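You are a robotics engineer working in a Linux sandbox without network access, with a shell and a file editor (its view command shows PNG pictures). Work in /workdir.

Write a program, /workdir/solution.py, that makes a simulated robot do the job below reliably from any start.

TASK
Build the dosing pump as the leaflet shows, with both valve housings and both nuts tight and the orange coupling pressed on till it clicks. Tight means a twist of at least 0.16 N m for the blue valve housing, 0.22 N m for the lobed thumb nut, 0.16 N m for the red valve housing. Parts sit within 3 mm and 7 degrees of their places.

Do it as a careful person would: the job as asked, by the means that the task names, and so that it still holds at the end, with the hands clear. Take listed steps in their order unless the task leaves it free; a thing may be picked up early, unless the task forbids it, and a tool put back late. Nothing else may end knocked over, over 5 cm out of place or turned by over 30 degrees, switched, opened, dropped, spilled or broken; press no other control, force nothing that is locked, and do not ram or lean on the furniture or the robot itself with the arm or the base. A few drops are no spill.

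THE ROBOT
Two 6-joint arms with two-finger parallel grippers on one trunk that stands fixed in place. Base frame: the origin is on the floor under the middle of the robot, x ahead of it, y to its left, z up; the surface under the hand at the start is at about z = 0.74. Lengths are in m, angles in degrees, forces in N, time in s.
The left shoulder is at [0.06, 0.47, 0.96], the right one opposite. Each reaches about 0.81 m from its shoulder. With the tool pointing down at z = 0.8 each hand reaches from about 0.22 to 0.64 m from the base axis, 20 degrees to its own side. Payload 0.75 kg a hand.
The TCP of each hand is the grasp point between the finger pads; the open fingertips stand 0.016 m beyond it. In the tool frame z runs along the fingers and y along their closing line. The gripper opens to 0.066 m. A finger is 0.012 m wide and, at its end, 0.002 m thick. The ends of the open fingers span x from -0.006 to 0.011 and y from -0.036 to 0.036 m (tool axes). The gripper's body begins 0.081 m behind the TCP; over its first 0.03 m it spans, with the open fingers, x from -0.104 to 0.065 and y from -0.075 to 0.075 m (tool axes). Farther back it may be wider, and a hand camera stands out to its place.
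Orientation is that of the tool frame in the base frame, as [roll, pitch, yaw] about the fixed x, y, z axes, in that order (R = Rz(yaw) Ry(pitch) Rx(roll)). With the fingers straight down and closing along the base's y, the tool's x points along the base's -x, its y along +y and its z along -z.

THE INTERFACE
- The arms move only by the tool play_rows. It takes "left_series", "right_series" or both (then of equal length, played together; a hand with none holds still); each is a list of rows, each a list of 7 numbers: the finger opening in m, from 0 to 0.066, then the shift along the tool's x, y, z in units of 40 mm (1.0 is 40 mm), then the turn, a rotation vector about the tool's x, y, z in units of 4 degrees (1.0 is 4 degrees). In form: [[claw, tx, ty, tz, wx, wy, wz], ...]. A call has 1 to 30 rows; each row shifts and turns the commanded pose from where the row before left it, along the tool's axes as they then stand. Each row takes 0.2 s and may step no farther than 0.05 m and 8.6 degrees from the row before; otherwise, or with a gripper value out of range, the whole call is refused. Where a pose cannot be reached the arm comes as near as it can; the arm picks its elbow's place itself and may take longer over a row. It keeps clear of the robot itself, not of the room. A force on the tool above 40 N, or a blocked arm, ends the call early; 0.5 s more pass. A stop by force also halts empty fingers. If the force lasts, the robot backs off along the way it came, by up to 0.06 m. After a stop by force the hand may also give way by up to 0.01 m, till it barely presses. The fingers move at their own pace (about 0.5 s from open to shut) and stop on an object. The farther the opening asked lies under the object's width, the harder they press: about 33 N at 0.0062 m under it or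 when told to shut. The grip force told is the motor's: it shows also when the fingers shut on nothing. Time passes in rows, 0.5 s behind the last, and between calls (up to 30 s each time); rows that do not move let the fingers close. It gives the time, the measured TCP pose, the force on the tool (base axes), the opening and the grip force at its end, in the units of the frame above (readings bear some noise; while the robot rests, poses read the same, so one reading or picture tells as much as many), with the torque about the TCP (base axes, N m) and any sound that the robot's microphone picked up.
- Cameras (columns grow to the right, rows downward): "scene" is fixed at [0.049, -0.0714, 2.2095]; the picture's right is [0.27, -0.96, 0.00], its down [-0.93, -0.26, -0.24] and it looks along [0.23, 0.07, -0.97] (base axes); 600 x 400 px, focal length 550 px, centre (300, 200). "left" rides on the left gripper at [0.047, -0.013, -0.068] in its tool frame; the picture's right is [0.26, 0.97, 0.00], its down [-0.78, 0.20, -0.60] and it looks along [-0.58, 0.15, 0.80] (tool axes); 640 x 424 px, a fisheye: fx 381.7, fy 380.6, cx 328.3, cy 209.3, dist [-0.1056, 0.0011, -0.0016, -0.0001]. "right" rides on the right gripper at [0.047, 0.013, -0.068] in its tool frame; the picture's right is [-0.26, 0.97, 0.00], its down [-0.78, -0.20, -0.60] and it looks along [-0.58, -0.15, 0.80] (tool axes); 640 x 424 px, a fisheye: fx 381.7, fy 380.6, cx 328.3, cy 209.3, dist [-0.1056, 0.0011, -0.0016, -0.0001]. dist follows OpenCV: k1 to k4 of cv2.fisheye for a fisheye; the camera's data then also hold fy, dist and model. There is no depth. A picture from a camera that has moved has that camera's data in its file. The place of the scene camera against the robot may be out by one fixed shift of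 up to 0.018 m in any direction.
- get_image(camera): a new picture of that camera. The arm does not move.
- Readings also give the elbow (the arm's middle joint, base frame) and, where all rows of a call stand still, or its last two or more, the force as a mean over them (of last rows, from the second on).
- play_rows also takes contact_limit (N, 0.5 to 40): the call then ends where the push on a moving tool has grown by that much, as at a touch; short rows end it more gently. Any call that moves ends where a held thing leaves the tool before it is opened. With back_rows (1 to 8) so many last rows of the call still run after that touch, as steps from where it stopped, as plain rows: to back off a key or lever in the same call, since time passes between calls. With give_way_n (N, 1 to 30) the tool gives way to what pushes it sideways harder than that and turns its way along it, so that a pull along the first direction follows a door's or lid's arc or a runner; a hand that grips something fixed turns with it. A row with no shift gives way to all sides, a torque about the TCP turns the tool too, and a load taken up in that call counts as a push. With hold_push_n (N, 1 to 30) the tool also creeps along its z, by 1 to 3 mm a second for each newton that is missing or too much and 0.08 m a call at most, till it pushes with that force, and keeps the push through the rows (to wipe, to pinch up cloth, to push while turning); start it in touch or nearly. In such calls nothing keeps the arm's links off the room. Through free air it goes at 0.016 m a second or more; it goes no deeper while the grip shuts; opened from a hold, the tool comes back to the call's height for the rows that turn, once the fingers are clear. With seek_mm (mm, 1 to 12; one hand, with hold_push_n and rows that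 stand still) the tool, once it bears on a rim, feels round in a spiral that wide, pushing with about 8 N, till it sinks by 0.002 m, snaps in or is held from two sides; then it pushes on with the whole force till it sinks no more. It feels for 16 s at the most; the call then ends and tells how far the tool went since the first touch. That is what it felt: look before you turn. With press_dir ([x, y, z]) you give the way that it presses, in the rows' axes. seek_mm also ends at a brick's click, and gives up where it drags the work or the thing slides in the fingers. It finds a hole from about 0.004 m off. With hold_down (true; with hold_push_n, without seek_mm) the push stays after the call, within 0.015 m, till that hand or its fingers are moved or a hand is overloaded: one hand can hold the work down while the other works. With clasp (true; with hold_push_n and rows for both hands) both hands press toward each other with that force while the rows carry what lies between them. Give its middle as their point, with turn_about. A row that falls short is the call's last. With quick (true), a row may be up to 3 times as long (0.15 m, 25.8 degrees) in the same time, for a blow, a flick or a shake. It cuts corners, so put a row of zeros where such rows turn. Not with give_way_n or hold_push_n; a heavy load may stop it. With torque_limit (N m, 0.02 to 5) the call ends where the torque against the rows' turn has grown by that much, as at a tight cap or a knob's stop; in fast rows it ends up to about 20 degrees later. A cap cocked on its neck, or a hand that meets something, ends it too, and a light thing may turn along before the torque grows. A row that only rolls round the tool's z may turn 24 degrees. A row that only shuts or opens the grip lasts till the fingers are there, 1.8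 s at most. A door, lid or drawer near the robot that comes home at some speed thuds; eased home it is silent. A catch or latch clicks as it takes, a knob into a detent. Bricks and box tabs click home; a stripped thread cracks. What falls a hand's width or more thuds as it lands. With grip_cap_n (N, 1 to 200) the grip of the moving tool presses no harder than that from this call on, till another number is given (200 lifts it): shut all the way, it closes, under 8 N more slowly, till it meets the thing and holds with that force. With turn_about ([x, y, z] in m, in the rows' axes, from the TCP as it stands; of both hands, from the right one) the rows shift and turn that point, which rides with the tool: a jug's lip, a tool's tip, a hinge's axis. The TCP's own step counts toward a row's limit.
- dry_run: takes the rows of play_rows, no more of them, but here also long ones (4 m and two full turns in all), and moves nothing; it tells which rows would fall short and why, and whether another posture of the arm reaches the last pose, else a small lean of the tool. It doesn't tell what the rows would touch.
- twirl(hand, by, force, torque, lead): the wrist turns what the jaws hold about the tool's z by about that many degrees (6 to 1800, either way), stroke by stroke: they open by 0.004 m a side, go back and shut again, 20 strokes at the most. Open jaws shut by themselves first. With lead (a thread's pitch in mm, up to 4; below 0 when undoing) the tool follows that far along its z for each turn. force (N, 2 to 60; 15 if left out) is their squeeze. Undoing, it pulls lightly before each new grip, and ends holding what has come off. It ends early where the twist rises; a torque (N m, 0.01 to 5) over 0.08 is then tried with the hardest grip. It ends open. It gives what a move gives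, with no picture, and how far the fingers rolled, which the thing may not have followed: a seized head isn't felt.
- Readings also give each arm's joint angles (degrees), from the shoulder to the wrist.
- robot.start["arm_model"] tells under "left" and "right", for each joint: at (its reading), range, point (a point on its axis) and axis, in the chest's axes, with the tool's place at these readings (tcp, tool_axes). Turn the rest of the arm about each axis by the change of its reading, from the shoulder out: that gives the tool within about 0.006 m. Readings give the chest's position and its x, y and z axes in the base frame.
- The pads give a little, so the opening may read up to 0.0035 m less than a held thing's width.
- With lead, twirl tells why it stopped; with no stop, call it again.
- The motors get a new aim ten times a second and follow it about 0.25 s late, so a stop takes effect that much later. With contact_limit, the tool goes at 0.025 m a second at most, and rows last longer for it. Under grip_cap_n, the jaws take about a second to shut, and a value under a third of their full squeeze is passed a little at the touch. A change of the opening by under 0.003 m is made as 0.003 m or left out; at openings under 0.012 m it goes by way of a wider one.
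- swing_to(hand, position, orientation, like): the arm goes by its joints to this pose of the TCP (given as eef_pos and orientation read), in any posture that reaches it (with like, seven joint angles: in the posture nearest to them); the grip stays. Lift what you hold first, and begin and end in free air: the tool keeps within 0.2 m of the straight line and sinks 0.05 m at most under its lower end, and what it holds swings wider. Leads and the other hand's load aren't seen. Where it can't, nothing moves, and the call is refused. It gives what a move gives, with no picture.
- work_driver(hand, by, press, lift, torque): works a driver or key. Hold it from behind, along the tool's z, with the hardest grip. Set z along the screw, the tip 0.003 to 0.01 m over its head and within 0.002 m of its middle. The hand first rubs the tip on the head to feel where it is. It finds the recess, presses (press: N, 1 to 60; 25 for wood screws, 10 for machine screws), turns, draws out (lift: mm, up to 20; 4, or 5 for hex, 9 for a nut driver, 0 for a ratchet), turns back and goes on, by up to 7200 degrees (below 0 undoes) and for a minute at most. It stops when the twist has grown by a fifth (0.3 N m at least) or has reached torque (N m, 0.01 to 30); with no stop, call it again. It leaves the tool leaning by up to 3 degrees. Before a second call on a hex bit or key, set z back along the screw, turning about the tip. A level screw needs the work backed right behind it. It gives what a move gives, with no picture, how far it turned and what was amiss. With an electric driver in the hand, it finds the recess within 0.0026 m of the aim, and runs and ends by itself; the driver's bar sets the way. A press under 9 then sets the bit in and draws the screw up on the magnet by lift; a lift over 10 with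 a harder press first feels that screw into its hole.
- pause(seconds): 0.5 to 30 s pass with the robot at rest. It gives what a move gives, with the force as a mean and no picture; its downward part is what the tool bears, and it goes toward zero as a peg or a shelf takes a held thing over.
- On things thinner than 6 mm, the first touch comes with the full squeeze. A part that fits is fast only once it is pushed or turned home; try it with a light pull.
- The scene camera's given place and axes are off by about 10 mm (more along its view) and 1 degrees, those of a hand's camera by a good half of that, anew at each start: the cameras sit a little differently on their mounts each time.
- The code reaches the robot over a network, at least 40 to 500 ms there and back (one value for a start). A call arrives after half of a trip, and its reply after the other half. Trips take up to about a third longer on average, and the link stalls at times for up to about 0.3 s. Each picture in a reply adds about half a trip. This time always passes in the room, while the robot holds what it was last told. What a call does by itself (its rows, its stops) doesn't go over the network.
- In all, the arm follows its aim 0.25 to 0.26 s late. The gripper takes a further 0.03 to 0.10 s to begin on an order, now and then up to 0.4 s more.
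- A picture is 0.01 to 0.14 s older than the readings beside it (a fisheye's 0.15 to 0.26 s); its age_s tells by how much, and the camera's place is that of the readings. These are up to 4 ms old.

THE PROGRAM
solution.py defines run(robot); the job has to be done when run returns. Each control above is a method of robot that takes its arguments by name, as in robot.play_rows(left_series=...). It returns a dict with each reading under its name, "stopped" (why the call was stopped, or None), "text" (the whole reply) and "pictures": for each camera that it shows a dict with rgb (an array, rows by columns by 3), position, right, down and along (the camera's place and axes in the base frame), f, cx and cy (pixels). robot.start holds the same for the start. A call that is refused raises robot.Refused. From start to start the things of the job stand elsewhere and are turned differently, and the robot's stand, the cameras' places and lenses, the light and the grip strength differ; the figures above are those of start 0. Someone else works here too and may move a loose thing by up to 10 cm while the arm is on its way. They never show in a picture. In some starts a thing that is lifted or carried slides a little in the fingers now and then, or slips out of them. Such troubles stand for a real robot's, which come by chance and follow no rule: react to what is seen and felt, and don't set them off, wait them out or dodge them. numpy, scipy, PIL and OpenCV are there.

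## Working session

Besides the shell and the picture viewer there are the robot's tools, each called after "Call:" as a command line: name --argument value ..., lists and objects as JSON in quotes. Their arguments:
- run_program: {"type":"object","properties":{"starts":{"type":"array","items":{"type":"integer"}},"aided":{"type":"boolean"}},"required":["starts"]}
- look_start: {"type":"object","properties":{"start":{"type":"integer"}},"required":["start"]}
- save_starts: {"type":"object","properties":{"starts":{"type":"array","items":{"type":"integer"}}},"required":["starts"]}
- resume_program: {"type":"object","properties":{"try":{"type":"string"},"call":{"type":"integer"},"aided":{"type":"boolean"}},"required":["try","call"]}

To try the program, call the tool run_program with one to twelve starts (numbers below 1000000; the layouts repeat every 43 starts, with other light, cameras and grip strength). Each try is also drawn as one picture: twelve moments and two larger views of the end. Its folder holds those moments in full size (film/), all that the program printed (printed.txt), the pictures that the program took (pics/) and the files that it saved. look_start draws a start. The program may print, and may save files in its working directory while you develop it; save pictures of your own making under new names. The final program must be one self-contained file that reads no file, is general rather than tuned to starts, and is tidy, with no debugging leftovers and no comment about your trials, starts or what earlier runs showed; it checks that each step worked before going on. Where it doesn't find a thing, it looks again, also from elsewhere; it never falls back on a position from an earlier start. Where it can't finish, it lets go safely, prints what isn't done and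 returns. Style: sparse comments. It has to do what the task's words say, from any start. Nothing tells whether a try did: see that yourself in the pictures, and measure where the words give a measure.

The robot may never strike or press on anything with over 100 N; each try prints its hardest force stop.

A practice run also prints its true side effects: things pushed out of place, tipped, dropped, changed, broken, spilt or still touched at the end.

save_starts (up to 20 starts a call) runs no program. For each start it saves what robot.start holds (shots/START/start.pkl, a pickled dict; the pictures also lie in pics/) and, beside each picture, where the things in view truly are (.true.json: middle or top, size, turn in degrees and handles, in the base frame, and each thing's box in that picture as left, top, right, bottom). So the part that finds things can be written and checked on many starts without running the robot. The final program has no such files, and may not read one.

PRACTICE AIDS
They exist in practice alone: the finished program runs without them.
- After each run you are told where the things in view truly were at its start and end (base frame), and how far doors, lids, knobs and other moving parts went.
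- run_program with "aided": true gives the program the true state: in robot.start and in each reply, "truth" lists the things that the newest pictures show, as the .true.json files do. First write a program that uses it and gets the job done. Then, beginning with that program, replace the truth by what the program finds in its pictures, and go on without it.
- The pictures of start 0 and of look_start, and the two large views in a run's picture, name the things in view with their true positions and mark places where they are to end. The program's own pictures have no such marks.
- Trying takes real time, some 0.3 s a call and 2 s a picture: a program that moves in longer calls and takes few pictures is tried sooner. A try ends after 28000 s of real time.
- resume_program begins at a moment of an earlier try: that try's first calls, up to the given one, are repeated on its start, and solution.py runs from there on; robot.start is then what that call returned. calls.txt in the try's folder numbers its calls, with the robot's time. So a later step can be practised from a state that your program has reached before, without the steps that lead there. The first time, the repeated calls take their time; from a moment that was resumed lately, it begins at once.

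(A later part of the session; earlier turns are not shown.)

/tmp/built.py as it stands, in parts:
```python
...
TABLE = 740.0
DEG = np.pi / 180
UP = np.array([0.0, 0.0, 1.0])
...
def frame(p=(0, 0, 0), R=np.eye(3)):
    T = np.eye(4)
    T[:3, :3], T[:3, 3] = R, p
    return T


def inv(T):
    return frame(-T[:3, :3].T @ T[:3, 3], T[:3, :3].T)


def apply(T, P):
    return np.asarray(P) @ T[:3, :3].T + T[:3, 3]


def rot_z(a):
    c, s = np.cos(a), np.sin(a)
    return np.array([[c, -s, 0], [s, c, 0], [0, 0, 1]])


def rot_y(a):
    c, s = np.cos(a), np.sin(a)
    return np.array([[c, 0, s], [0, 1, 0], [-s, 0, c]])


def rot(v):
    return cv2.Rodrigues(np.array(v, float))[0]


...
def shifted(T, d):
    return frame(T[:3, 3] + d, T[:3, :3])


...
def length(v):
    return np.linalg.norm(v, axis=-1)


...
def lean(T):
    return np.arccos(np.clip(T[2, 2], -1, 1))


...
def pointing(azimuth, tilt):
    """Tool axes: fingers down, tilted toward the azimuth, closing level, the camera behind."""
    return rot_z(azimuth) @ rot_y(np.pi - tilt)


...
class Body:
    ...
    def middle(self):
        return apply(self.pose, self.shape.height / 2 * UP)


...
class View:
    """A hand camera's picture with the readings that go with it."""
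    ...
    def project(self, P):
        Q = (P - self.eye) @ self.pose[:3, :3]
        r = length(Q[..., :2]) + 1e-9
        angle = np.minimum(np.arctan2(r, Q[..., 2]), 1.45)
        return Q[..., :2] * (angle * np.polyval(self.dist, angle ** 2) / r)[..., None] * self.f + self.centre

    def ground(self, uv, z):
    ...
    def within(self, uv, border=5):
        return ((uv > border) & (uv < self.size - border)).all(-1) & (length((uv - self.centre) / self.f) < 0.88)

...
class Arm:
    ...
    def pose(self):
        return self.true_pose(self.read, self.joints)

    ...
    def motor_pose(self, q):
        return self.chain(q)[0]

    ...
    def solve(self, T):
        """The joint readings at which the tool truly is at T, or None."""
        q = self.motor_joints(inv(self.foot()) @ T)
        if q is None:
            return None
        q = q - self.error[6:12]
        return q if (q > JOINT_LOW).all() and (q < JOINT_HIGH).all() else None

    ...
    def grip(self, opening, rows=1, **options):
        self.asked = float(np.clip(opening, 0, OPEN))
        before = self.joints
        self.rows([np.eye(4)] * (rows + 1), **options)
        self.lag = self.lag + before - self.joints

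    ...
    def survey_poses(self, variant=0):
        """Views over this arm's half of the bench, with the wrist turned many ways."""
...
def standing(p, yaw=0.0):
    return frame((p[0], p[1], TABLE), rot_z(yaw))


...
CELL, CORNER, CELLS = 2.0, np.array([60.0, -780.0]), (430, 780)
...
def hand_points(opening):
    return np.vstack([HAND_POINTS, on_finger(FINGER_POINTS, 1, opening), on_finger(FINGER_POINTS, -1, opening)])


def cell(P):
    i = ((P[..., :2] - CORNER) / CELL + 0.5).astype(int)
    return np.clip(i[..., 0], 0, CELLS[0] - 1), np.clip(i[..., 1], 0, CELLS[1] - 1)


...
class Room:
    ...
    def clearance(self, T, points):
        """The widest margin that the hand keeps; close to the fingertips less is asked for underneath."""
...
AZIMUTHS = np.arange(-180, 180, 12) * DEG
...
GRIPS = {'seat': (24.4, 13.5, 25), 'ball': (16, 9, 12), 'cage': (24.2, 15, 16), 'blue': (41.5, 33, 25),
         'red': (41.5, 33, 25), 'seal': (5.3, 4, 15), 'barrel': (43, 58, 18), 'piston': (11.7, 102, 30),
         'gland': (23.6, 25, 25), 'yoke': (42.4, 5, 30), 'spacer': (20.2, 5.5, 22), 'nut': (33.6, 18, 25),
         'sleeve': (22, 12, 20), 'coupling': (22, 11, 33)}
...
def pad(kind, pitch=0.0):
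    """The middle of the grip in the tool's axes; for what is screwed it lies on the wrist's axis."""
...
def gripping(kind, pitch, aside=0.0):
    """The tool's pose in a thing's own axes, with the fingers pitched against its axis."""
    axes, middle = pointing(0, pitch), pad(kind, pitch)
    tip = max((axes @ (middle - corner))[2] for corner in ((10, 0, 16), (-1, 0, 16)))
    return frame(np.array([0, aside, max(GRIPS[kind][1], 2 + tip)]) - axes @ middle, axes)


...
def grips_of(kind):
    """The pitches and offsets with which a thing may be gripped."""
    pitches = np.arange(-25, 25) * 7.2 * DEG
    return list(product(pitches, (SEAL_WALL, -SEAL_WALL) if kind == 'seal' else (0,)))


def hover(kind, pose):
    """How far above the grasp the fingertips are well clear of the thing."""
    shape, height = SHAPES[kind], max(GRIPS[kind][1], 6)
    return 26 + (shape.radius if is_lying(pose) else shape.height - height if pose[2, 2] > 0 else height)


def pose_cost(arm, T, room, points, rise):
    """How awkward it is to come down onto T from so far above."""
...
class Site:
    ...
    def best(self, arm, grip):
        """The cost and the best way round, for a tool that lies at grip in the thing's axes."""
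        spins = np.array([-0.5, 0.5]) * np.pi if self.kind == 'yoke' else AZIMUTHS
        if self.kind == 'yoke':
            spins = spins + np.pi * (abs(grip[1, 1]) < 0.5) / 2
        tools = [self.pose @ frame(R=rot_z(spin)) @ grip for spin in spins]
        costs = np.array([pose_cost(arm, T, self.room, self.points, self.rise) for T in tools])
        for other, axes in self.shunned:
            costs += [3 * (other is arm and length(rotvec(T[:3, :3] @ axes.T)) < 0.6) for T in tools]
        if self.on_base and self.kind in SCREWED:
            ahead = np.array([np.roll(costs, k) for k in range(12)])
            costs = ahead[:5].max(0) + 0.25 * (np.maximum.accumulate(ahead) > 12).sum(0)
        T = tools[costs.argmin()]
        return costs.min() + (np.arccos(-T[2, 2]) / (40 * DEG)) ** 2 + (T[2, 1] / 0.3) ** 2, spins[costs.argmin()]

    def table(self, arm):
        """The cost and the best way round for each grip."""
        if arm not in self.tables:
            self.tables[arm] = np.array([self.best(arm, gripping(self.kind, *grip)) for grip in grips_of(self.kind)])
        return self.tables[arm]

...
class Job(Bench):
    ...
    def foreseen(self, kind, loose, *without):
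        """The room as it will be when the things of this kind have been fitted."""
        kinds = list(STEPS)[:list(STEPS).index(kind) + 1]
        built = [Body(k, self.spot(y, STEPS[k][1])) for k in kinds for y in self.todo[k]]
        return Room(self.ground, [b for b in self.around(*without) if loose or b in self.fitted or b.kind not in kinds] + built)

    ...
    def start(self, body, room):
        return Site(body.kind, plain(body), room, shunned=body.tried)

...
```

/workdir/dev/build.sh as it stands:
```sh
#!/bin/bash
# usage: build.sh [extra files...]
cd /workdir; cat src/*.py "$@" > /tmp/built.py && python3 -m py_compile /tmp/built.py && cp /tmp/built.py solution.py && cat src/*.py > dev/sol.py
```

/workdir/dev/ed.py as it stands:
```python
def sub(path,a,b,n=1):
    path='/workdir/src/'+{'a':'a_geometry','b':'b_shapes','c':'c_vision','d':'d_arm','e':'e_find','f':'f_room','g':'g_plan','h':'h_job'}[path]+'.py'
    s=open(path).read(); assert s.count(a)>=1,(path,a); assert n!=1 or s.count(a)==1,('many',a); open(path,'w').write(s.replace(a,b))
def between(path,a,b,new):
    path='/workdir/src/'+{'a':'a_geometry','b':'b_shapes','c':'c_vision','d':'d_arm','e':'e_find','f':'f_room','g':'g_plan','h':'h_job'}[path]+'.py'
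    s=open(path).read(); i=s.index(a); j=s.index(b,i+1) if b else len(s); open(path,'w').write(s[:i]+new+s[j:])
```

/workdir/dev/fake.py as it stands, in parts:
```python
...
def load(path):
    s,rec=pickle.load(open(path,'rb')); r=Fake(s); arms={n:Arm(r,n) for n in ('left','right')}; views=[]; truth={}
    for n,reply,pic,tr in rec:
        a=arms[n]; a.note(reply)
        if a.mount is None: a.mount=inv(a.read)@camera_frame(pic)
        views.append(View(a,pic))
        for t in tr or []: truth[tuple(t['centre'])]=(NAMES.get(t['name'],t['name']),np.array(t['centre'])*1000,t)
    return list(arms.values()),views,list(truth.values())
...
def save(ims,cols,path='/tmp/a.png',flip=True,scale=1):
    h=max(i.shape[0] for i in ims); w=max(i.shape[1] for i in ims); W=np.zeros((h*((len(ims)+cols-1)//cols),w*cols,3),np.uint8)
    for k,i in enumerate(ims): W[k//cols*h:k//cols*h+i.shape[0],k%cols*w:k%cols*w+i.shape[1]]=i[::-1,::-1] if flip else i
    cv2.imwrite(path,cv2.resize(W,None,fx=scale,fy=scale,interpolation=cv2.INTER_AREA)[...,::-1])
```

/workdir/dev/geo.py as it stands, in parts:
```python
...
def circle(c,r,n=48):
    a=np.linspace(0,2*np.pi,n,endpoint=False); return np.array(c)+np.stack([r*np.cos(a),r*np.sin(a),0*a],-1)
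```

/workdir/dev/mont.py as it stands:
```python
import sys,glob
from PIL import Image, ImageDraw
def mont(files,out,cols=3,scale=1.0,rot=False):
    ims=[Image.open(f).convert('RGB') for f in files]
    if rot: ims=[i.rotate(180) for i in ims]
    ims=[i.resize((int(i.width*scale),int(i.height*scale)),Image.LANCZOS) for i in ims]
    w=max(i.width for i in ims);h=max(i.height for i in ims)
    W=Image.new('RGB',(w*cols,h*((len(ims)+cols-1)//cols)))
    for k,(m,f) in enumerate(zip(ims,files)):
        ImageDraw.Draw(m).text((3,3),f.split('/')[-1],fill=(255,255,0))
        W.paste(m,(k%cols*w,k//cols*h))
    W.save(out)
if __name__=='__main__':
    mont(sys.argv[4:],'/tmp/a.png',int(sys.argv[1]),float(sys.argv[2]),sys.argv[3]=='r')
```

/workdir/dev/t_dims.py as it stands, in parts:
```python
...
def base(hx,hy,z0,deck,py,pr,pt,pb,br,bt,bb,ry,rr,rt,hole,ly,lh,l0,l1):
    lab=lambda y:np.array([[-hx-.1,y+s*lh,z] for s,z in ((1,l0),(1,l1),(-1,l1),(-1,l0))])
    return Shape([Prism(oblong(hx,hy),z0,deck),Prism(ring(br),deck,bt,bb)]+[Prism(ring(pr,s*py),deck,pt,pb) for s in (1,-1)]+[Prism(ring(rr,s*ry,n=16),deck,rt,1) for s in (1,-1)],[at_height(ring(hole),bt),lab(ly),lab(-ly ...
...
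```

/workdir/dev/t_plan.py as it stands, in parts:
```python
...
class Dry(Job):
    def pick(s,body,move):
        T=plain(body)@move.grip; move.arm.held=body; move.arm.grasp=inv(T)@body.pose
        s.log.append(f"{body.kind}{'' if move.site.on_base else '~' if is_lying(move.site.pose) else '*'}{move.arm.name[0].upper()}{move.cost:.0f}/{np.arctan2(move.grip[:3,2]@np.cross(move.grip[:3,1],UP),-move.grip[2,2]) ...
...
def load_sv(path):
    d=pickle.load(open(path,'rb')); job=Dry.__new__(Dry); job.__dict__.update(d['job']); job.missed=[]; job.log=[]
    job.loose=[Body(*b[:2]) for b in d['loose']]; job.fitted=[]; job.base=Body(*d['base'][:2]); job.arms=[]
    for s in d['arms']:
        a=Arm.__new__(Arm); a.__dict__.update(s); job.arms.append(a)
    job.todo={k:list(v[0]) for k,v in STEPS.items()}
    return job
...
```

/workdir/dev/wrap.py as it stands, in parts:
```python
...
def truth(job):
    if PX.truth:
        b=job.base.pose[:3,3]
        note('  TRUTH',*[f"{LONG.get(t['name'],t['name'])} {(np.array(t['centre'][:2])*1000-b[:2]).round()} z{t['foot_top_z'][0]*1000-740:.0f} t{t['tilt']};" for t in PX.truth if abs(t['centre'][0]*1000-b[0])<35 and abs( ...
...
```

```bash
cd /workdir; ls runs | tail -30; nproc; cat dev/fake.py
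```

```text
019_start0
020_start0
021_start0
022_start0
023_start0
024_start0
025_start0
026_start0
026_start44
027_start44
028_start0
029_start0
030_start0
031_start0
032_start0
032_start43
032_start86
033_start0
034_start1
034_start10
034_start11
034_start12
034_start2
034_start3
034_start4
034_start5
034_start6
034_start7
034_start8
034_start9
2
import sys,pickle,time; sys.path.insert(0,'/workdir/dev')
from sol import *
np.set_printoptions(precision=2,suppress=True,linewidth=200)
class Fake:
    def __init__(s,start): s.start=start
NAMES={'valve seat':'seat','valve ball':'ball','ball cage':'cage','brass spacer':'spacer','barrel seal':'seal','pump barrel':'barrel','pump piston':'piston','rod gland':'gland','pump yoke':'yoke','stroke sleeve':'sleeve','blue valve housing':'blue','red valve housing':'red','lobed thumb nut':'nut'}
def load(path):
    s,rec=pickle.load(open(path,'rb')); r=Fake(s); arms={n:Arm(r,n) for n in ('left','right')}; views=[]; truth={}
    for n,reply,pic,tr in rec:
        a=arms[n]; a.note(reply)
        if a.mount is None: a.mount=inv(a.read)@camera_frame(pic)
        views.append(View(a,pic))
        for t in tr or []: truth[tuple(t['centre'])]=(NAMES.get(t['name'],t['name']),np.array(t['centre'])*1000,t)
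    return list(arms.values()),views,list(truth.values())
def draw(view,bodies,up=1,box=None,hid=False):
    im=view.rgb.copy()
    if hid: im[view.hidden]=im[view.hidden]//2+np.uint8([60,0,60])
    o=np.zeros(2)
    if box is not None: im=im[box[1]:box[3],box[0]:box[2]]; o=np.array(box[:2])
    im=cv2.resize(im,None,fx=up,fy=up,interpolation=cv2.INTER_CUBIC)
    for b in bodies:
        P,_=b.shape.outline(apply(inv(b.pose),view.eye),3*view.scale(b.middle)); P=apply(b.pose,P); P=P[view.shows(P,[x for x in bodies if x is not b])]
        for u in (view.project(P)-o+0.5)*up-0.5: cv2.circle(im,tuple(np.int32(np.round(u))),1 if up>1 else 0,(255,0,255),-1)
    return im
def save(ims,cols,path='/tmp/a.png',flip=True,scale=1):
    h=max(i.shape[0] for i in ims); w=max(i.shape[1] for i in ims); W=np.zeros((h*((len(ims)+cols-1)//cols),w*cols,3),np.uint8)
    for k,i in enumerate(ims): W[k//cols*h:k//cols*h+i.shape[0],k%cols*w:k%cols*w+i.shape[1]]=i[::-1,::-1] if flip else i
    cv2.imwrite(path,cv2.resize(W,None,fx=scale,fy=scale,interpolation=cv2.INTER_AREA)[...,::-1])
```

View /workdir/start0/pics/000_scene.png

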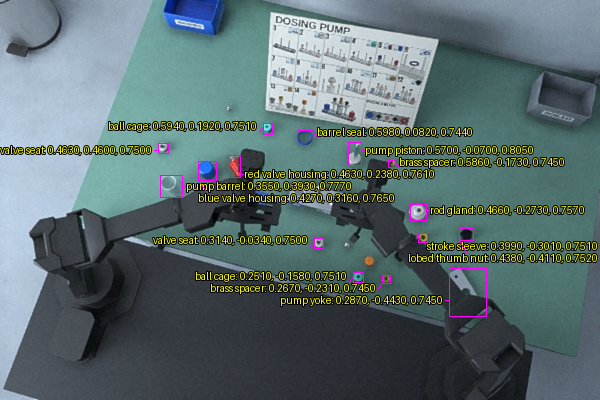

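```bash
cd /workdir/dev && cat > /tmp/e.py <<'EOF'
from ed import *
sub('g',"""    axes, middle = pointing(0, pitch), pad(kind, pitch)
""","""    axes, middle = pointing(np.pi / 2 * (kind == 'yoke'), pitch), pad(kind, pitch)
""")
sub('g',"""        spins = np.array([-0.5, 0.5]) * np.pi if self.kind == 'yoke' else AZIMUTHS
        if self.kind == 'yoke':
            spins = spins + np.pi * (abs(grip[1, 1]) < 0.5) / 2
""","""        spins = (0, np.pi) if self.kind == 'yoke' else AZIMUTHS
""")
sub('g',"(np.arccos(-T[2, 2]) / (40 * DEG)) ** 2","((np.pi - lean(T)) / (40 * DEG)) ** 2")
EOF
PYTHONPATH=. python3 /tmp/e.py && ./build.sh && (python3 t_plan.py 1 2 3 4 5 6 > /tmp/p1.txt 2>&1 & python3 t_plan.py 7 8 9 10 11 12 > /tmp/p2.txt 2>&1; wait; cat /tmp/p1.txt /tmp/p2.txt)
```

```text
1 [524.   6.] 28s sleeve*L15/-36 seatL5/14 seatR5/22 ballR4/14 ballL4/14 cageL8/7 cage*L14/0 cageR8/7 blueL8/14 (l7:100) red*L16/50 redR8/22 (r7:100) sealL7/-36 barrelL7/-29 pistonL5/36 glandR9/-36 yokeR12/-36 spacerR6/22 spacerR12/43 nutR6/29 (r22:100) nut*R13/0 nutL6/22 (l22:110) sleeveL11/-36 couplingR7/29 (l29)
2 [382. -49.] 27s seatL5/22 seat*L11/0 seatR5/22 ballL4/14 ballR4/14 cageL6/0 cageR11/-36 blueL7/7 (l14:125) red*L20/65 redR7/22 (r7:105) sealL8/-36 barrelL4/-14 pistonL4/22 glandR5/7 yokeR6/-7 spacerR5/7 spacerR6/-14 nutR3/0 (r0:240) nutR4/7 (l0:240) sleeveL9/22 couplingR5/0 (r0)
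3 [478.   3.] 26s seatR4/14 seatL4/22 ballL4/14 ballL13/-43 cageR6/0 cageL6/0 blueL7/14 (l7:105) red*L15/50 redR7/14 (r7:105) sealL7/-36 barrelL5/-22 pistonR5/29 glandR9/36 yokeR8/-29 spacerR6/14 spacerR9/-36 nutR5/14 (r14:145) nutL5/22 (l14:140) sleeveR9/22 couplingR6/22 (r22)
4 [481.  -2.] 27s seatL4/14 seat*L11/0 seatR5/22 ballL4/22 ballR5/29 cageR6/0 cageL8/0 blueL7/22 (l7:100) red*L16/50 redR8/7 (r7:100) sealL8/-36 barrelL5/-22 pistonR4/29 glandR7/29 yokeR9/-29 spacerR6/14 spacerR9/-36 nutR5/14 (r14:135) nut*R11/0 nutL5/14 (l7:110) sleeveR10/22 couplingL8/29 (l22)
5 [483. -51.] 29s spacer*R13/-14 seatR4/22 seatL4/22 ballR4/14 ball*L13/36 ballL3/14 cageR6/0 cageL8/7 blueL8/14 (l7:100) red*L16/58 redR7/22 (r7:100) sealL7/-36 barrelL7/-36 pistonR4/14 glandR7/14 yokeR6/-22 spacerR5/7 spacerR12/36 nutR3/7 (r0:240) nutR11/22 (l22:80) sleeveR6/14 couplingR15/50 (r14)
6 [427. -51.] 29s sleeve*R11/-29 seatL4/22 seatR5/-7 ballL4/14 ball*L10/0 ballR4/14 cageR9/22 cageL9/29 blueL7/22 (l7:100) red*L16/50 redR7/22 (r7:110) sealL8/-36 barrelL5/-22 pistonR3/7 glandR6/7 yokeR5/7 spacerR5/0 spacerR6/-14 nutR4/7 (r0:240) nutR5/22 (r7:120) sleeveR6/7 couplingR5/7 (r0)
7 [486.  -4.] 32s seatL5/-7 seatR5/-22 ballL5/-7 <<no way to bring the ball to its place [574. -13. 748.]>> cageR6/0 cageL8/0 blueL6/14 (l7:100) red*L17/50 redR7/14 (r7:100) sealL19/-43 barrelL5/-22 pistonR4/29 glandR8/29 yokeR8/-29 spacerR6/14 spacerR9/-36 nutR5/14 (r14:140) nutL7/36 (l14:130) sleeveR9/22 couplingR7/22 (r22)
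8 [486.  -0.] 34s seatL4/22 seat*L10/0 seatR4/22 ballL3/14 ballR6/29 cageL8/0 cage*L13/29 cageR6/0 blueL7/14 (l7:105) red~L22/94 redR14/-43 (r7:100) sealL8/-36 barrelL5/-22 pistonR5/29 glandR8/-29 yokeR8/-29 spacerR6/14 spacerL12/36 nutR5/22 (r14:130) nut*R12/7 nutL6/22 (l14:130) sleeveR10/-29 couplingR6/22 (r22)
9 [ 476. -200.] 25s seatR5/-22 seat*L11/22 seatR5/-7 ballR4/14 ballL9/-36 cageR6/0 cageR9/14 blueL13/43 (r7:40) redR12/-43 (r7:100) sealR7/-36 barrel*L10/0 barrelR3/0 pistonR3/0 glandR5/0 yokeR6/0 spacerR5/0 spacerR5/0 nutR3/0 (r0:240) nutR4/22 (r0:240) sleeveR8/0 couplingR5/0 (r0)
10 [486. -98.] 34s seatR4/22 seatL5/14 ballL4/22 ballR4/-22 cageR6/0 <<no way to bring the cage to its place [697. 118. 752.]>> blueL9/22 (l14:70) red~L23/-108 redR14/-50 (r7:100) sealL11/-43 barrelL10/43 pistonR3/7 glandR5/7 yokeR6/7 spacerR6/0 spacerR6/14 nutR3/0 (r0:240) nutR6/22 (r14:140) sleeve*L16/-36 sleeveR8/7 couplingR5/7 (r7)
11 [429.  48.] 75s seatR4/22 seatL5/14 ballL4/14 ballL7/-36 cageL8/0 cageL10/-22 blueL7/14 (l7:100) red~L24/94 redR16/43 (r7:100) sealL9/-36 barrelL3/0 pistonR5/29 glandL6/7 yokeR8/-29 spacerL10/-7 spacerR11/29 nutR5/14 (l14:140) nut*R10/0 nutL3/0 (l0:240) sleeveL10/29 <<no way to bring the coupling to its place [494.  40. 753.]>> (l7)
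12 [ 432. -104.] 23s seatL4/22 seatR7/-29 ballL3/14 ballR4/14 cageR6/0 cageL8/7 blueL7/14 (l7:90) red*L16/50 redR7/14 (r7:100) sealL10/-36 barrelL7/36 pistonR3/0 glandR5/0 yokeR5/7 spacerR5/7 spacerR6/14 nutR3/0 (r0:240) nutR4/7 (r0:240) sleeveR7/-7 couplingR6/7 (r0)
```

```bash
cd /workdir/dev && cat > /tmp/t.py <<'EOF'
from t_plan import *
def show(s,kind,near):
    job=load_sv(f'sv{s}.pkl')
    b=min((b for b in job.loose if b.kind==kind),key=lambda b:length(b.middle[:2]-near))
    print(s,kind,b.middle.round(),'base',job.base.middle.round(),[ (o.kind,(o.middle-b.middle).round()) for o in job.loose if o is not b and length(o.middle-b.middle)<130])
    for name,room in (('now',job.room(b)),('alone',job.room(*job.loose)),('foreseen',job.foreseen(kind,False,b))):
        st=job.start(b,room)
        for arm in job.arms:
            t=st.table(arm); ok=np.isfinite(t[:,0])
            print('  ',name,arm.name,[(round(grips_of(kind)[k][0]/DEG),round(t[k,0],1),round(t[k,1]/DEG)) for k in np.flatnonzero(ok)])
show(7,'ball',[574,-13]); show(10,'cage',[697,118]); show(11,'coupling',[494,40])
EOF
PYTHONPATH=. python3 /tmp/t.py
```

```text
Traceback (most recent call last):
  File "/tmp/t.py", line 1, in <module>
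    from t_plan import *
  File "/workdir/dev/t_plan.py", line 1, in <module>
    from fake import *
  File "/workdir/dev/fake.py", line 2, in <module>
    from sol import *
  File "/workdir/dev/sol.py", line 5, in <module>
    import cv2
ModuleNotFoundError: No module named 'cv2'
```

```bash
cd /workdir/dev && echo $PYTHONPATH; cp /tmp/t.py t_tmp.py && python3 t_tmp.py
```

```text
7 ball [574. -13. 748.] base [486.  -4. 815.] []
   now left []
   now right []
   alone left []
   alone right []
   foreseen left []
   foreseen right []
10 cage [697. 118. 752.] base [486. -98. 815.] [('red', array([-47.,  76.,   9.]))]
   now left []
   now right []
   alone left [(50, np.float64(4.7), -12), (58, np.float64(11.1), 0)]
   alone right []
   foreseen left []
   foreseen right []
11 coupling [494.  40. 753.] base [429.  48. 815.] [('spacer', array([42., 85., -7.])), ('spacer', array([ 12., -65.,  -7.]))]
   now left []
   now right []
   alone left []
   alone right []
   foreseen left []
   foreseen right []
```

```bash
cd /workdir/dev && cat > t_tmp.py <<'EOF'
from t_plan import *
def show(s,kind,near):
    job=load_sv(f'sv{s}.pkl')
    b=min((b for b in job.loose if b.kind==kind),key=lambda b:length(b.middle[:2]-near))
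    room=job.room(b); print(s,kind,b.middle.round())
    for extra in (20,10):
      pts=hand_points(GRIPS[kind][0]+extra)
      for arm in job.arms:
        res=[]
        for az in np.arange(-180,180,4):
          for pitch in np.arange(-76,77,4):
            for roll in (0,10,-10,20,-20,30,-30):
              axes=rot_z(az*DEG)@rot([roll*DEG,0,0])@rot_y(np.pi-pitch*DEG)
              T=frame(b.pose[:3,3]+GRIPS[kind][1]*UP-axes@pad(kind,pitch*DEG),axes)
              q=arm.solve(T)
              if q is None: continue
              low=apply(T,pts)[:,2].min()-TABLE
              if low<-4: continue
              T=shifted(T,max(1.5-low,0)*UP)
              if arm.solve(shifted(T,30*UP)) is None: continue
              k=room.clearance(T,pts)
              if k: res.append((k,az,pitch,roll,round(low,1),(q/DEG).round()))
        res.sort(key=lambda r:(abs(r[3]),-r[0]))
        print(' ',extra,arm.name,len(res))
        for r0 in (0,10,20,30):
            for r in [r for r in res if abs(r[3])==r0][:3]: print('     ',*r)
show(7,'ball',[574,-13]); show(11,'coupling',[494,40])
EOF
python3 t_tmp.py; grep -n "ball" ../runs/034_start7/log.txt | cut -c1-200 | head -30;  grep -n "coupling" ../runs/034_start11/log.txt | cut -c1-200 | head
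```

```text
7 ball [574. -13. 748.]
  20 left 0
  20 right 2
      1 36 32 20 -3.8 [ 36.  65.  47.  31.  38. -14.]
      1 40 32 20 -3.8 [ 35.  67.  44.  33.  42. -19.]
  10 left 0
  10 right 34
      1 36 32 20 -2.1 [ 36.  65.  47.  31.  38. -14.]
      1 40 32 20 -2.1 [ 35.  67.  44.  33.  42. -19.]
      5 -60 -24 30 -3.2 [34. 67. 44. 36. 43. 66.]
      5 -60 -20 30 -3.0 [36. 66. 45. 30. 41. 72.]
      5 -60 -16 30 -2.8 [37. 65. 46. 23. 40. 79.]
11 coupling [494.  40. 753.]
  20 left 293
      5 -16 8 0 6.2 [-46.  65.  39.   5.  69. -31.]
      5 0 8 0 6.2 [-47.  67.  35.   7.  73. -48.]
      3 -92 8 0 6.2 [-43.  67.  34.  -6.  73.  50.]
      12 -176 4 10 2.7 [-42.  66.  37. -10.  73. 137.]
      12 -172 4 10 2.7 [-42.  65.  39.  -9.  71. 133.]
      8 -180 0 10 3.1 [-42.  63.  43.  -7.  67. 140.]
      8 -148 24 20 -2.4 [-35.  63.  49. -33.  64. 131.]
      8 -56 20 -20 -2.2 [-37.  59.  55. -30.  56.  31.]
      8 -52 16 -20 -1.9 [-37.  61.  50. -26.  60.  24.]
  20 right 27
      1 -80 -36 10 1.0 [41. 64. 49. 39. 45. 95.]
      1 -76 -40 10 0.9 [40. 66. 46. 46. 48. 86.]
      1 -76 -36 10 1.0 [41. 66. 45. 39. 49. 92.]
      1 -104 -44 -20 -2.7 [ 38.  67.  48.  57.  49. 117.]
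      1 -72 -32 20 -2.4 [43. 62. 54. 37. 38. 84.]
      1 -68 -40 20 -2.6 [39. 65. 51. 52. 44. 68.]
  10 left 326
      5 -92 8 0 6.2 [-43.  67.  34.  -6.  73.  50.]
      5 -88 8 0 6.2 [-43.  67.  35.  -5.  72.  46.]
      5 -84 12 0 5.8 [-42.  62.  45.  -8.  64.  45.]
      12 -176 4 10 3.6 [-42.  66.  37. -10.  73. 137.]
      12 -172 4 10 3.6 [-42.  65.  39.  -9.  71. 133.]
      12 -164 8 10 3.2 [-41.  67.  35. -12.  74. 127.]
      8 -148 20 20 -0.5 [-36.  60.  53. -30.  59. 129.]
      8 -148 24 20 -0.7 [-35.  63.  49. -33.  64. 131.]
      8 -144 24 20 -0.7 [-35.  61.  53. -33.  60. 128.]
      12 140 -12 30 -2.0 [ -35.   61.   54.  -35.   60. -161.]
      8 136 -12 30 -2.0 [ -34.   63.   50.  -35.   64. -159.]
      8 140 -8 30 -1.8 [ -35.   64.   46.  -33.   67. -165.]
  10 right 34
      1 -88 -44 0 4.6 [39. 66. 50. 51. 46. 96.]
      1 92 52 0 2.6 [ 38.  66.  53.  65.  45. -96.]
      5 -76 -36 10 1.9 [41. 66. 45. 39. 49. 92.]
      5 104 44 -10 1.0 [ 39.  67.  47.  52.  48. -98.]
      1 -84 -40 10 1.8 [41. 63. 55. 47. 39. 91.]
      5 -60 -32 20 -0.7 [41. 67. 43. 39. 50. 74.]
      5 -60 -24 20 -0.3 [43. 66. 43. 27. 49. 85.]
      3 -64 -36 20 -0.8 [40. 66. 47. 45. 47. 72.]
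      1 -116 -40 -30 -3.2 [ 38.  67.  50.  59.  48. 130.]
      1 -52 -36 30 -3.1 [39. 67. 47. 53. 48. 50.]
      1 32 20 30 -2.8 [42. 66. 44. 35. 47. -4.]
2:  40 survey 20 [('piston', np.float64(0.44)), ('ball', np.float64(0.44))]
```

```bash
cd /workdir/dev && cut -c1-200 ../runs/034_start7/log.txt | head -30; tail -5 ../runs/034_start7/printed.txt; python3 - <<'EOF'
import json,pickle
seen={}
for l in open('../runs/034_start7/truth.jsonl'):
    n,t,tr=json.loads(l)
    for x in tr:
        if 'ball' in x['name'] and 'cage' not in x['name']: seen[tuple(x['centre'])]=n
print(seen)
import glob
s=pickle.load(open(glob.glob('../shots/*/start.pkl')[0],'rb')); print(s['arm_model']['left']['range'])
EOF
ls ../shots
```

```text
   0 START clock 09:20:49
  40 survey 20 [('piston', np.float64(0.44)), ('ball', np.float64(0.44))]
  40   TRUTH
  40 CHECKPOINT survey t 65.3 clock 09:22:32 cpu 14
  40 MOVE seat left cost 5.0 [-120.   15.    0.] at [322. 422. 750.] to [486.  98. 773.]
  43   look seat support 0.55 patch 0.89 [-1.  -1.3]
  47   approach 5 [-0.4  0.5 -0.1 -0.1  0.3 -0.1]
  49   shut 23.2 21.9 support 0.60 [ 0.3 -1.1] [ 3.7  0.5 12.1]
  51   hold 23.1 n 167 support 0.90 -> 0.90 [ 0.   0.2 -0. ] [ 0. -0. -0.] est lean 0.1 foot [320.3 420.1 761.3]
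  54   hold 23.1 n 167 support 0.70 -> 0.70 [0.1 0.3 0.1] [-0.   0.2  0. ] est lean 1.5 foot [486.5 103.7 788.9]
  54   base support 0.63 n 690 [-0.6 -0.2  0.3] z 0.3 yaw -0.3
  61   approach True 8 off [ 0.3 -0.7  9.9] tilt [ 0.2  0.2 -0.1] F [ 1.  -0.9  2.2] t 99.1
  62   press off [ 1.3 -0.2 -0.4] tilt [0.2 0.2 0.2] F [-1.8  1.7  4.5] t 101.1
  63   hold 23.1 n 167 support 0.61 -> 0.61 [ 0.   0.2 -0. ] [ 0.   0.2 -0. ] est lean 0.4 foot [486.7  97.9 773.2]
  68   base support 0.63 n 744 [ 0.9 -0.5  0.7] z 1.0 yaw -0.5
  68   gauge seat support 0.61 [0.  0.1 1.3] z 34.4 own 0.96
  68 MOVE seat right cost 5.7 [-12.  22.   0.] at [400.  29. 750.] to [ 485. -107.  774.]
  73   look seat support 0.69 patch 0.89 [ 1.8 -0.5]
  78   approach 6 [-0.3  0.6  0.2 -0.4  0.2  0.3]
  80   shut 23.1 22.1 support 0.58 [0.9 0.6] [ 3.1  0.5 10.2]
  82   hold 23.1 n 175 support 0.86 -> 0.86 [0.  0.5 0. ] [ 0.   0.1 -0. ] est lean 0.4 foot [402.1  27.1 763.3]
  82 TROUBLE the seat sits badly in the fingers
  86   hold 23.1 n 175 support 0.73 -> 0.73 [0.  0.5 0.1] [ 0.   0.2 -0. ] est lean 0.6 foot [249.1  66.4 763.1]
  91   touch off [-0.3 -0.5  0.5] tilt [ 0.1 -0.2  0.2] F [-3.3 -7.4  2.3] t 135.2
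  93     >> play_rows {} heard: thud, thud
  95 MOVE seat right cost 4.8 [144.  15.   0.] at [246.  68. 750.] to [ 485. -107.  774.]
  98   look seat support 0.03 patch -0.10 [-1.7  1.6]
  98 TROUBLE the seat is no longer there
 106   found seat 2 [422. 702. 750.] score 0.50 False
 106 RELAY seat left cost 11.1 [24.  8.  0.] at [421. 706. 750.] to [318. -60. 740.]
Stopped: no seat is to be seen. Not done: seat, ball, cage, blue housing, red housing, seal, barrel, piston, gland, yoke, spacer, nut, sleeve, coupling
{(0.492, 0.406, 0.748): 244, (0.57, -0.007, 0.748): 244}
[[-175.0, 175.0], [-104.0, 70.0], [0.0, 0.0], [2.0, 178.0], [-175.0, 175.0], [-105.0, 126.0], [-175.0, 175.0]]
0
1
10
11
12
13
14
15
16
17
18
19
2
3
4
5
6
7
8
9
```

```bash
cd /workdir/dev && cat > t_tmp.py <<'EOF'
from t_plan import *
W=np.full((3*300,4*400,3),255,np.uint8)
for s in range(1,13):
    job=load_sv(f'sv{s}.pkl'); im=np.full((300,400,3),255,np.uint8)
    f=lambda p:(int(200-p[1]/3.5),int(290-(p[0])/3.0))
    g=job.ground[:,:]
    for x in range(150,850,12):
        for y in range(-690,690,12):
            h=g[cell(np.array([x,y],float))]
            if h!=TABLE: cv2.circle(im,f((x,y)),1,(200,200,200) if h<TABLE+10 else (120,120,120),-1)
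    b=job.base.middle; cv2.rectangle(im,f(b[:2]+[30,128]),f(b[:2]-[30,128]),(0,0,0),1)
    for o in job.loose:
        cv2.circle(im,f(o.middle),3,(0,0,255),-1); cv2.putText(im,o.kind[:3],(f(o.middle)[0]+3,f(o.middle)[1]),0,0.35,(255,0,0),1)
    cv2.putText(im,str(s),(5,15),0,0.6,(0,0,0),1)
    W[(s-1)//4*300:(s-1)//4*300+300,(s-1)%4*400:(s-1)%4*400+400]=im
    P=np.array([o.middle[:2] for o in job.loose]); D=length(P[:,None]-P)+1e3*np.eye(len(P))
    d=np.array([length(np.maximum(abs(p-b[:2])-[30,128],0))-o.shape.radius for p,o in zip(P,job.loose)])
    print(s,len(P),'min pair',D.min().round(),'gap to base',np.sort(d)[:3].round(),'far',np.sort([min(length(p-[60,470]),length(p-[60,-470])) for p in P])[-3:].round())
cv2.imwrite('/tmp/a.png',W)
EOF
python3 t_tmp.py
```

```text
1 19 min pair 45.0 gap to base [42. 43. 61.] far [610. 702. 714.]
2 19 min pair 68.0 gap to base [32. 52. 54.] far [591. 610. 632.]
3 19 min pair 56.0 gap to base [30. 32. 34.] far [584. 625. 712.]
4 19 min pair 66.0 gap to base [28. 34. 36.] far [581. 600. 634.]
5 19 min pair 57.0 gap to base [38. 41. 58.] far [684. 688. 726.]
6 19 min pair 65.0 gap to base [32. 32. 35.] far [630. 656. 673.]
7 19 min pair 56.0 gap to base [32. 43. 43.] far [557. 682. 688.]
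8 19 min pair 85.0 gap to base [23. 24. 40.] far [635. 672. 686.]
9 19 min pair 59.0 gap to base [23. 27. 54.] far [654. 657. 661.]
10 19 min pair 59.0 gap to base [32. 46. 53.] far [651. 683. 728.]
11 19 min pair 66.0 gap to base [24. 37. 37.] far [588. 611. 630.]
12 19 min pair 43.0 gap to base [14. 25. 63.] far [620. 630. 694.]
```

View /tmp/a.png

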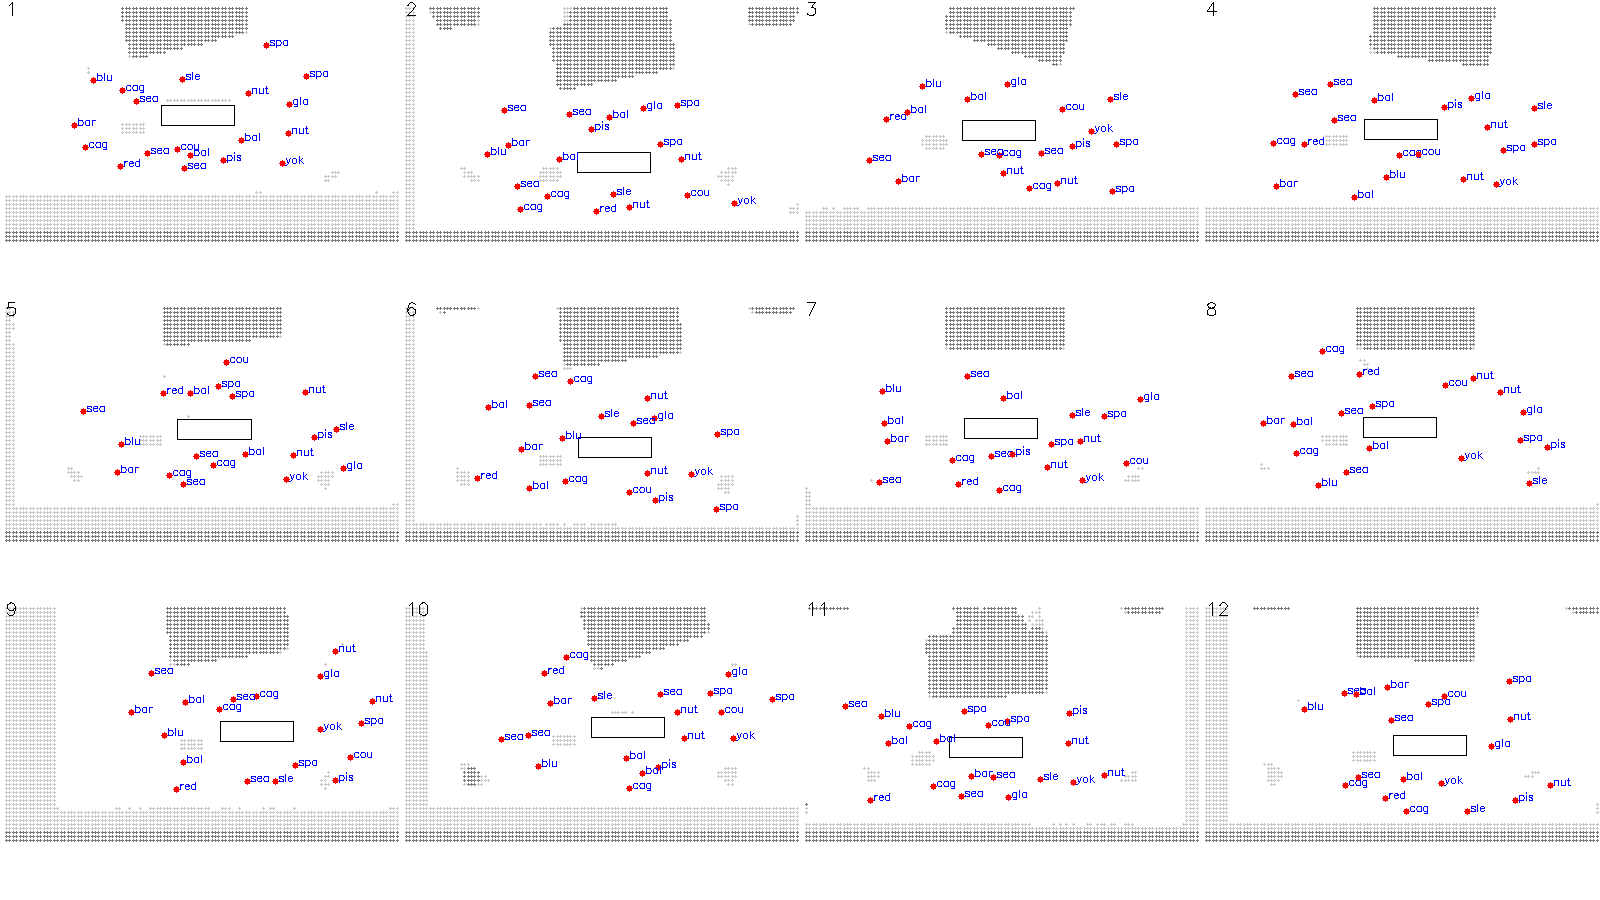

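```bash
cd /workdir/dev && cat > t_tmp.py <<'EOF'
from t_plan import *
job=load_sv('sv7.pkl'); job.ground[:]=np.minimum(job.ground,TABLE); job.loose=[]
def feasible(room,kind,p,extra,azs,pitches,rolls):
    pts=hand_points(GRIPS[kind][0]+extra); best=0
    arms=sorted(job.arms,key=lambda a:length(a.shoulder[:2]-p))
    for roll in rolls:
      for arm in arms:
        for pitch in pitches:
            g=gripping(kind,pitch*DEG); c=frame(GRIPS[kind][1]*UP)
            g=shifted(c@frame(R=rot([roll*DEG,0,0]))@inv(c)@g,UP*(GRIPS[kind][0]+extra)/2*abs(np.sin(roll*DEG)))
            for az in azs:
                T=standing(p,az*DEG)@g
                if pose_cost(arm,T,room,pts,hover(kind,standing(p)))<np.inf: return True
    return False
kind=sys.argv[1]
for bx in (440,486,524):
    job.base.pose=standing((bx,0)); room=job.room()
    print('base',bx)
    for x in range(bx+200,bx+49,-15):
        row=''
        for y in range(0,181,15):
            p=np.array([x,y],float)
            if min(length(p-[60,470]),length(p-[60,-470]))>735: row+=' '; continue
            if feasible(room,kind,p,20,range(-180,180,12),np.arange(-8,9)*7.2,(0,)): row+='.'
            elif feasible(room,kind,p,10,range(-180,180,6),np.arange(-16,17)*3.6,(0,)): row+='1'
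            elif feasible(room,kind,p,10,range(-180,180,12),np.arange(-8,9)*7.2,(10,-10)): row+='2'
            elif feasible(room,kind,p,10,range(-180,180,12),np.arange(-8,9)*7.2,(20,-20)): row+='3'
            else: row+='#'
        print('  ',x,row,flush=True)
EOF
(python3 t_tmp.py ball > /tmp/p1.txt & python3 t_tmp.py coupling > /tmp/p2.txt; wait; paste /tmp/p1.txt /tmp/p2.txt)
```

```text
base 440	base 440
   640   ...........	   640   ...........
   625 3............	   625 3............
   610 .............	   610 .............
   595 .............	   595 .............
   580 .............	   580 .............
   565 .............	   565 .............
   550 .............	   550 .............
   535 .............	   535 .............
   520 .............	   520 .............
   505 11...........	   505 11...........
   490 ##3321.......	   490 ###321.......
base 486	base 486
   686       3......	   686       2......
   671      ........	   671      ........
   656    2.........	   656    2.........
   641   ...........	   641   ...........
   626  ............	   626  ............
   611 2............	   611 #............
   596 #1...........	   596 #1...........
   581 ##...........	   581 ##...........
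   566 #3...........	   566 #31..........
   551 ##11.........	   551 ##211........
   536 ####3321.....	   536 ####3321.....
base 524	base 524
   724            2.	   724            2.
   709          1...	   709          1...
   694        2.....	   694        2.....
   679      3.......	   679      3.......
   664     2........	   664     2........
   649    3.........	   649    3.........
   634  ###.........	   634  ##1.........
   619 ###1.........	   619 ###1.........
   604 ###2.........	   604 ###2.........
   589 ####3211.....	   589 ###33211.....
   574 ######322....	   574 ######322....
```

```bash
cd /workdir && ls runs/034_start7/ | head -30; ls runs/034_start7/pics | head -24; python3 dev/mont.py 2 1 r runs/034_start7/pics/004_left.png runs/034_start7/pics/005_left.png 2>&1 | tail -1
```

```text
calls.txt
ck_survey.pkl
film
film.png
log.txt
o_0049_shut.jpg
o_0054_seat.jpg
o_0063_in.jpg
o_0068_done.jpg
o_0080_shut.jpg
o_0098_gone.jpg
o_0103_for.jpg
o_0106_for.jpg
o_0109_gone.jpg
o_0112_for.jpg
o_0115_for.jpg
o_0118_for.jpg
o_0121_gone.jpg
o_0124_for.jpg
o_0127_for.jpg
o_0130_for.jpg
o_0133_for.jpg
o_0136_for.jpg
o_0139_for.jpg
o_0142_for.jpg
o_0145_for.jpg
o_0148_for.jpg
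o_0151_for.jpg
o_0154_for.jpg
o_0157_for.jpg
000_left.json
000_left.png
000_right.json
000_right.png
000_scene.json
000_scene.png
005_left.json
005_left.png
007_left.json
007_left.png
010_left.json
010_left.png
012_left.json
012_left.png
015_left.json
015_left.png
017_left.json
017_left.png
020_left.json
020_left.png
022_left.json
022_left.png
025_left.json
025_left.png
FileNotFoundError: [Errno 2] No such file or directory: 'runs/034_start7/pics/004_left.png'
```

```bash
cd /workdir && python3 dev/mont.py 2 1 r runs/034_start7/pics/010_left.png runs/034_start7/pics/012_left.png 2>&1 | tail -1
```

```text
(no output)
```

View /tmp/a.png

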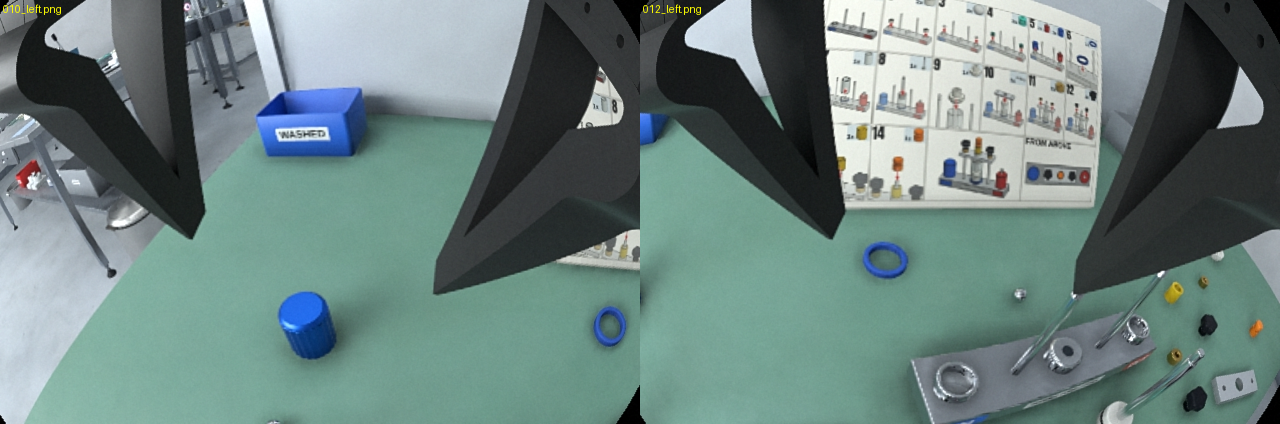

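```bash
cd /workdir/dev && cat > t_cov.py <<'EOF'
from t_plan import *
import json
job=load_sv('sv7.pkl')
ims=[]
P=np.dstack([*(np.mgrid[:CELLS[0], :CELLS[1]] * CELL + CORNER[:, None, None]), np.full(CELLS, TABLE)])
def view_at(arm,T):
    q=arm.solve(T); arm.joints=q; arm.read=arm.motor_pose(q); arm.opening=66; C=arm.read@arm.mount
    pic=dict(f=381.7,fy=380.6,cx=328.3,cy=209.3,dist=[-0.1056,0.0011,-0.0016,-0.0001],rgb=np.zeros((424,640,3),np.uint8),position=C[:3,3]/1000,right=C[:3,0],down=C[:3,1],along=C[:3,2])
    return View(arm,pic)
for variant in range(3):
    cnt=np.zeros(CELLS); n=0
    for arm in job.arms:
        arm.calibrated=True
        for T in arm.survey_poses(variant):
            v=view_at(arm,T); uv=v.project(P); n+=1
            cnt+=v.within(uv,15)&~v.pick(cv2.dilate(np.uint8(v.hidden),np.ones((21,21)))>0,uv)&(length(P-v.eye)<520)
    col=np.array([(255,0,0),(255,160,0),(255,255,0),(120,220,120),(0,160,0)],np.uint8)[np.minimum(cnt,4).astype(int)]
    for x in (230,730):
        cv2.line(col,(0,int(cell(np.array([x,0.]))[0])),(779,int(cell(np.array([x,0.]))[0])),(0,0,0))
    for y in (-520,0,520):
        j=int(cell(np.array([0.,y]))[1]); cv2.line(col,(j,0),(j,429),(0,0,0))
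    ims.append(col); print(variant,n)
save(ims,2,scale=0.8)
EOF
python3 t_cov.py
```

```text
0 18
1 18
2 18
```

View /tmp/a.png

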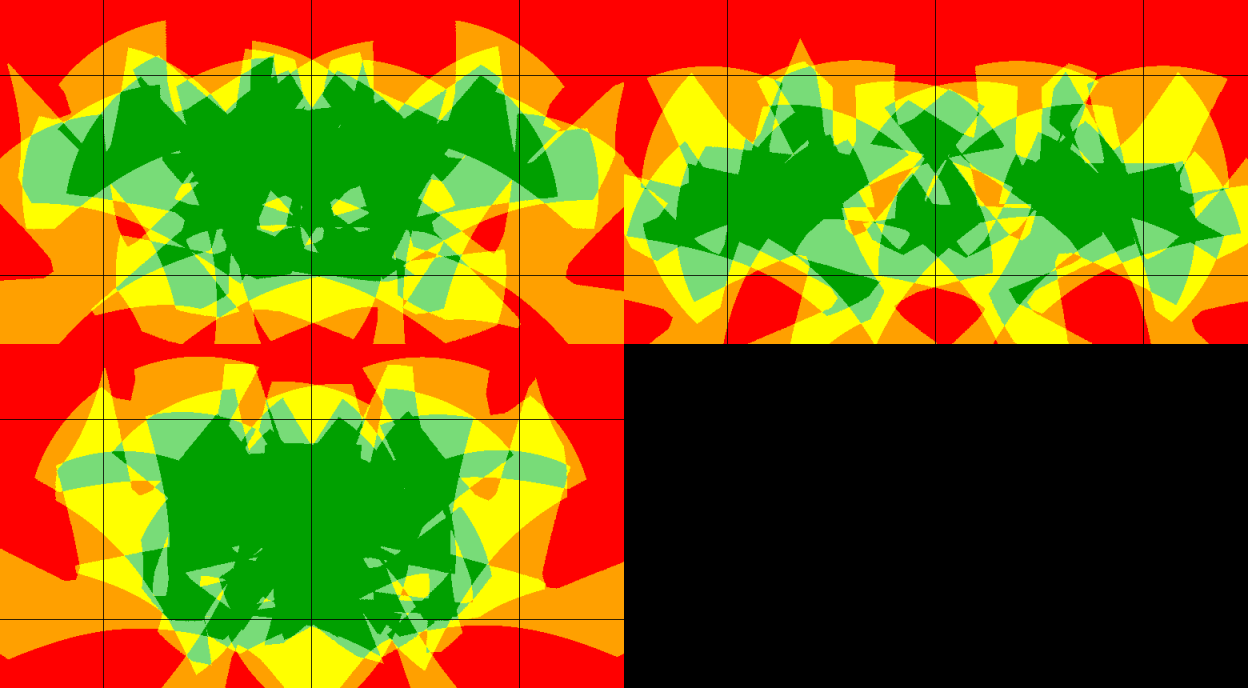

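```bash
cd /workdir && python3 dev/mont.py 2 1 r runs/034_start7/pics/020_left.png runs/034_start7/pics/022_left.png 2>&1 | tail -1
```

```text
(no output)
```

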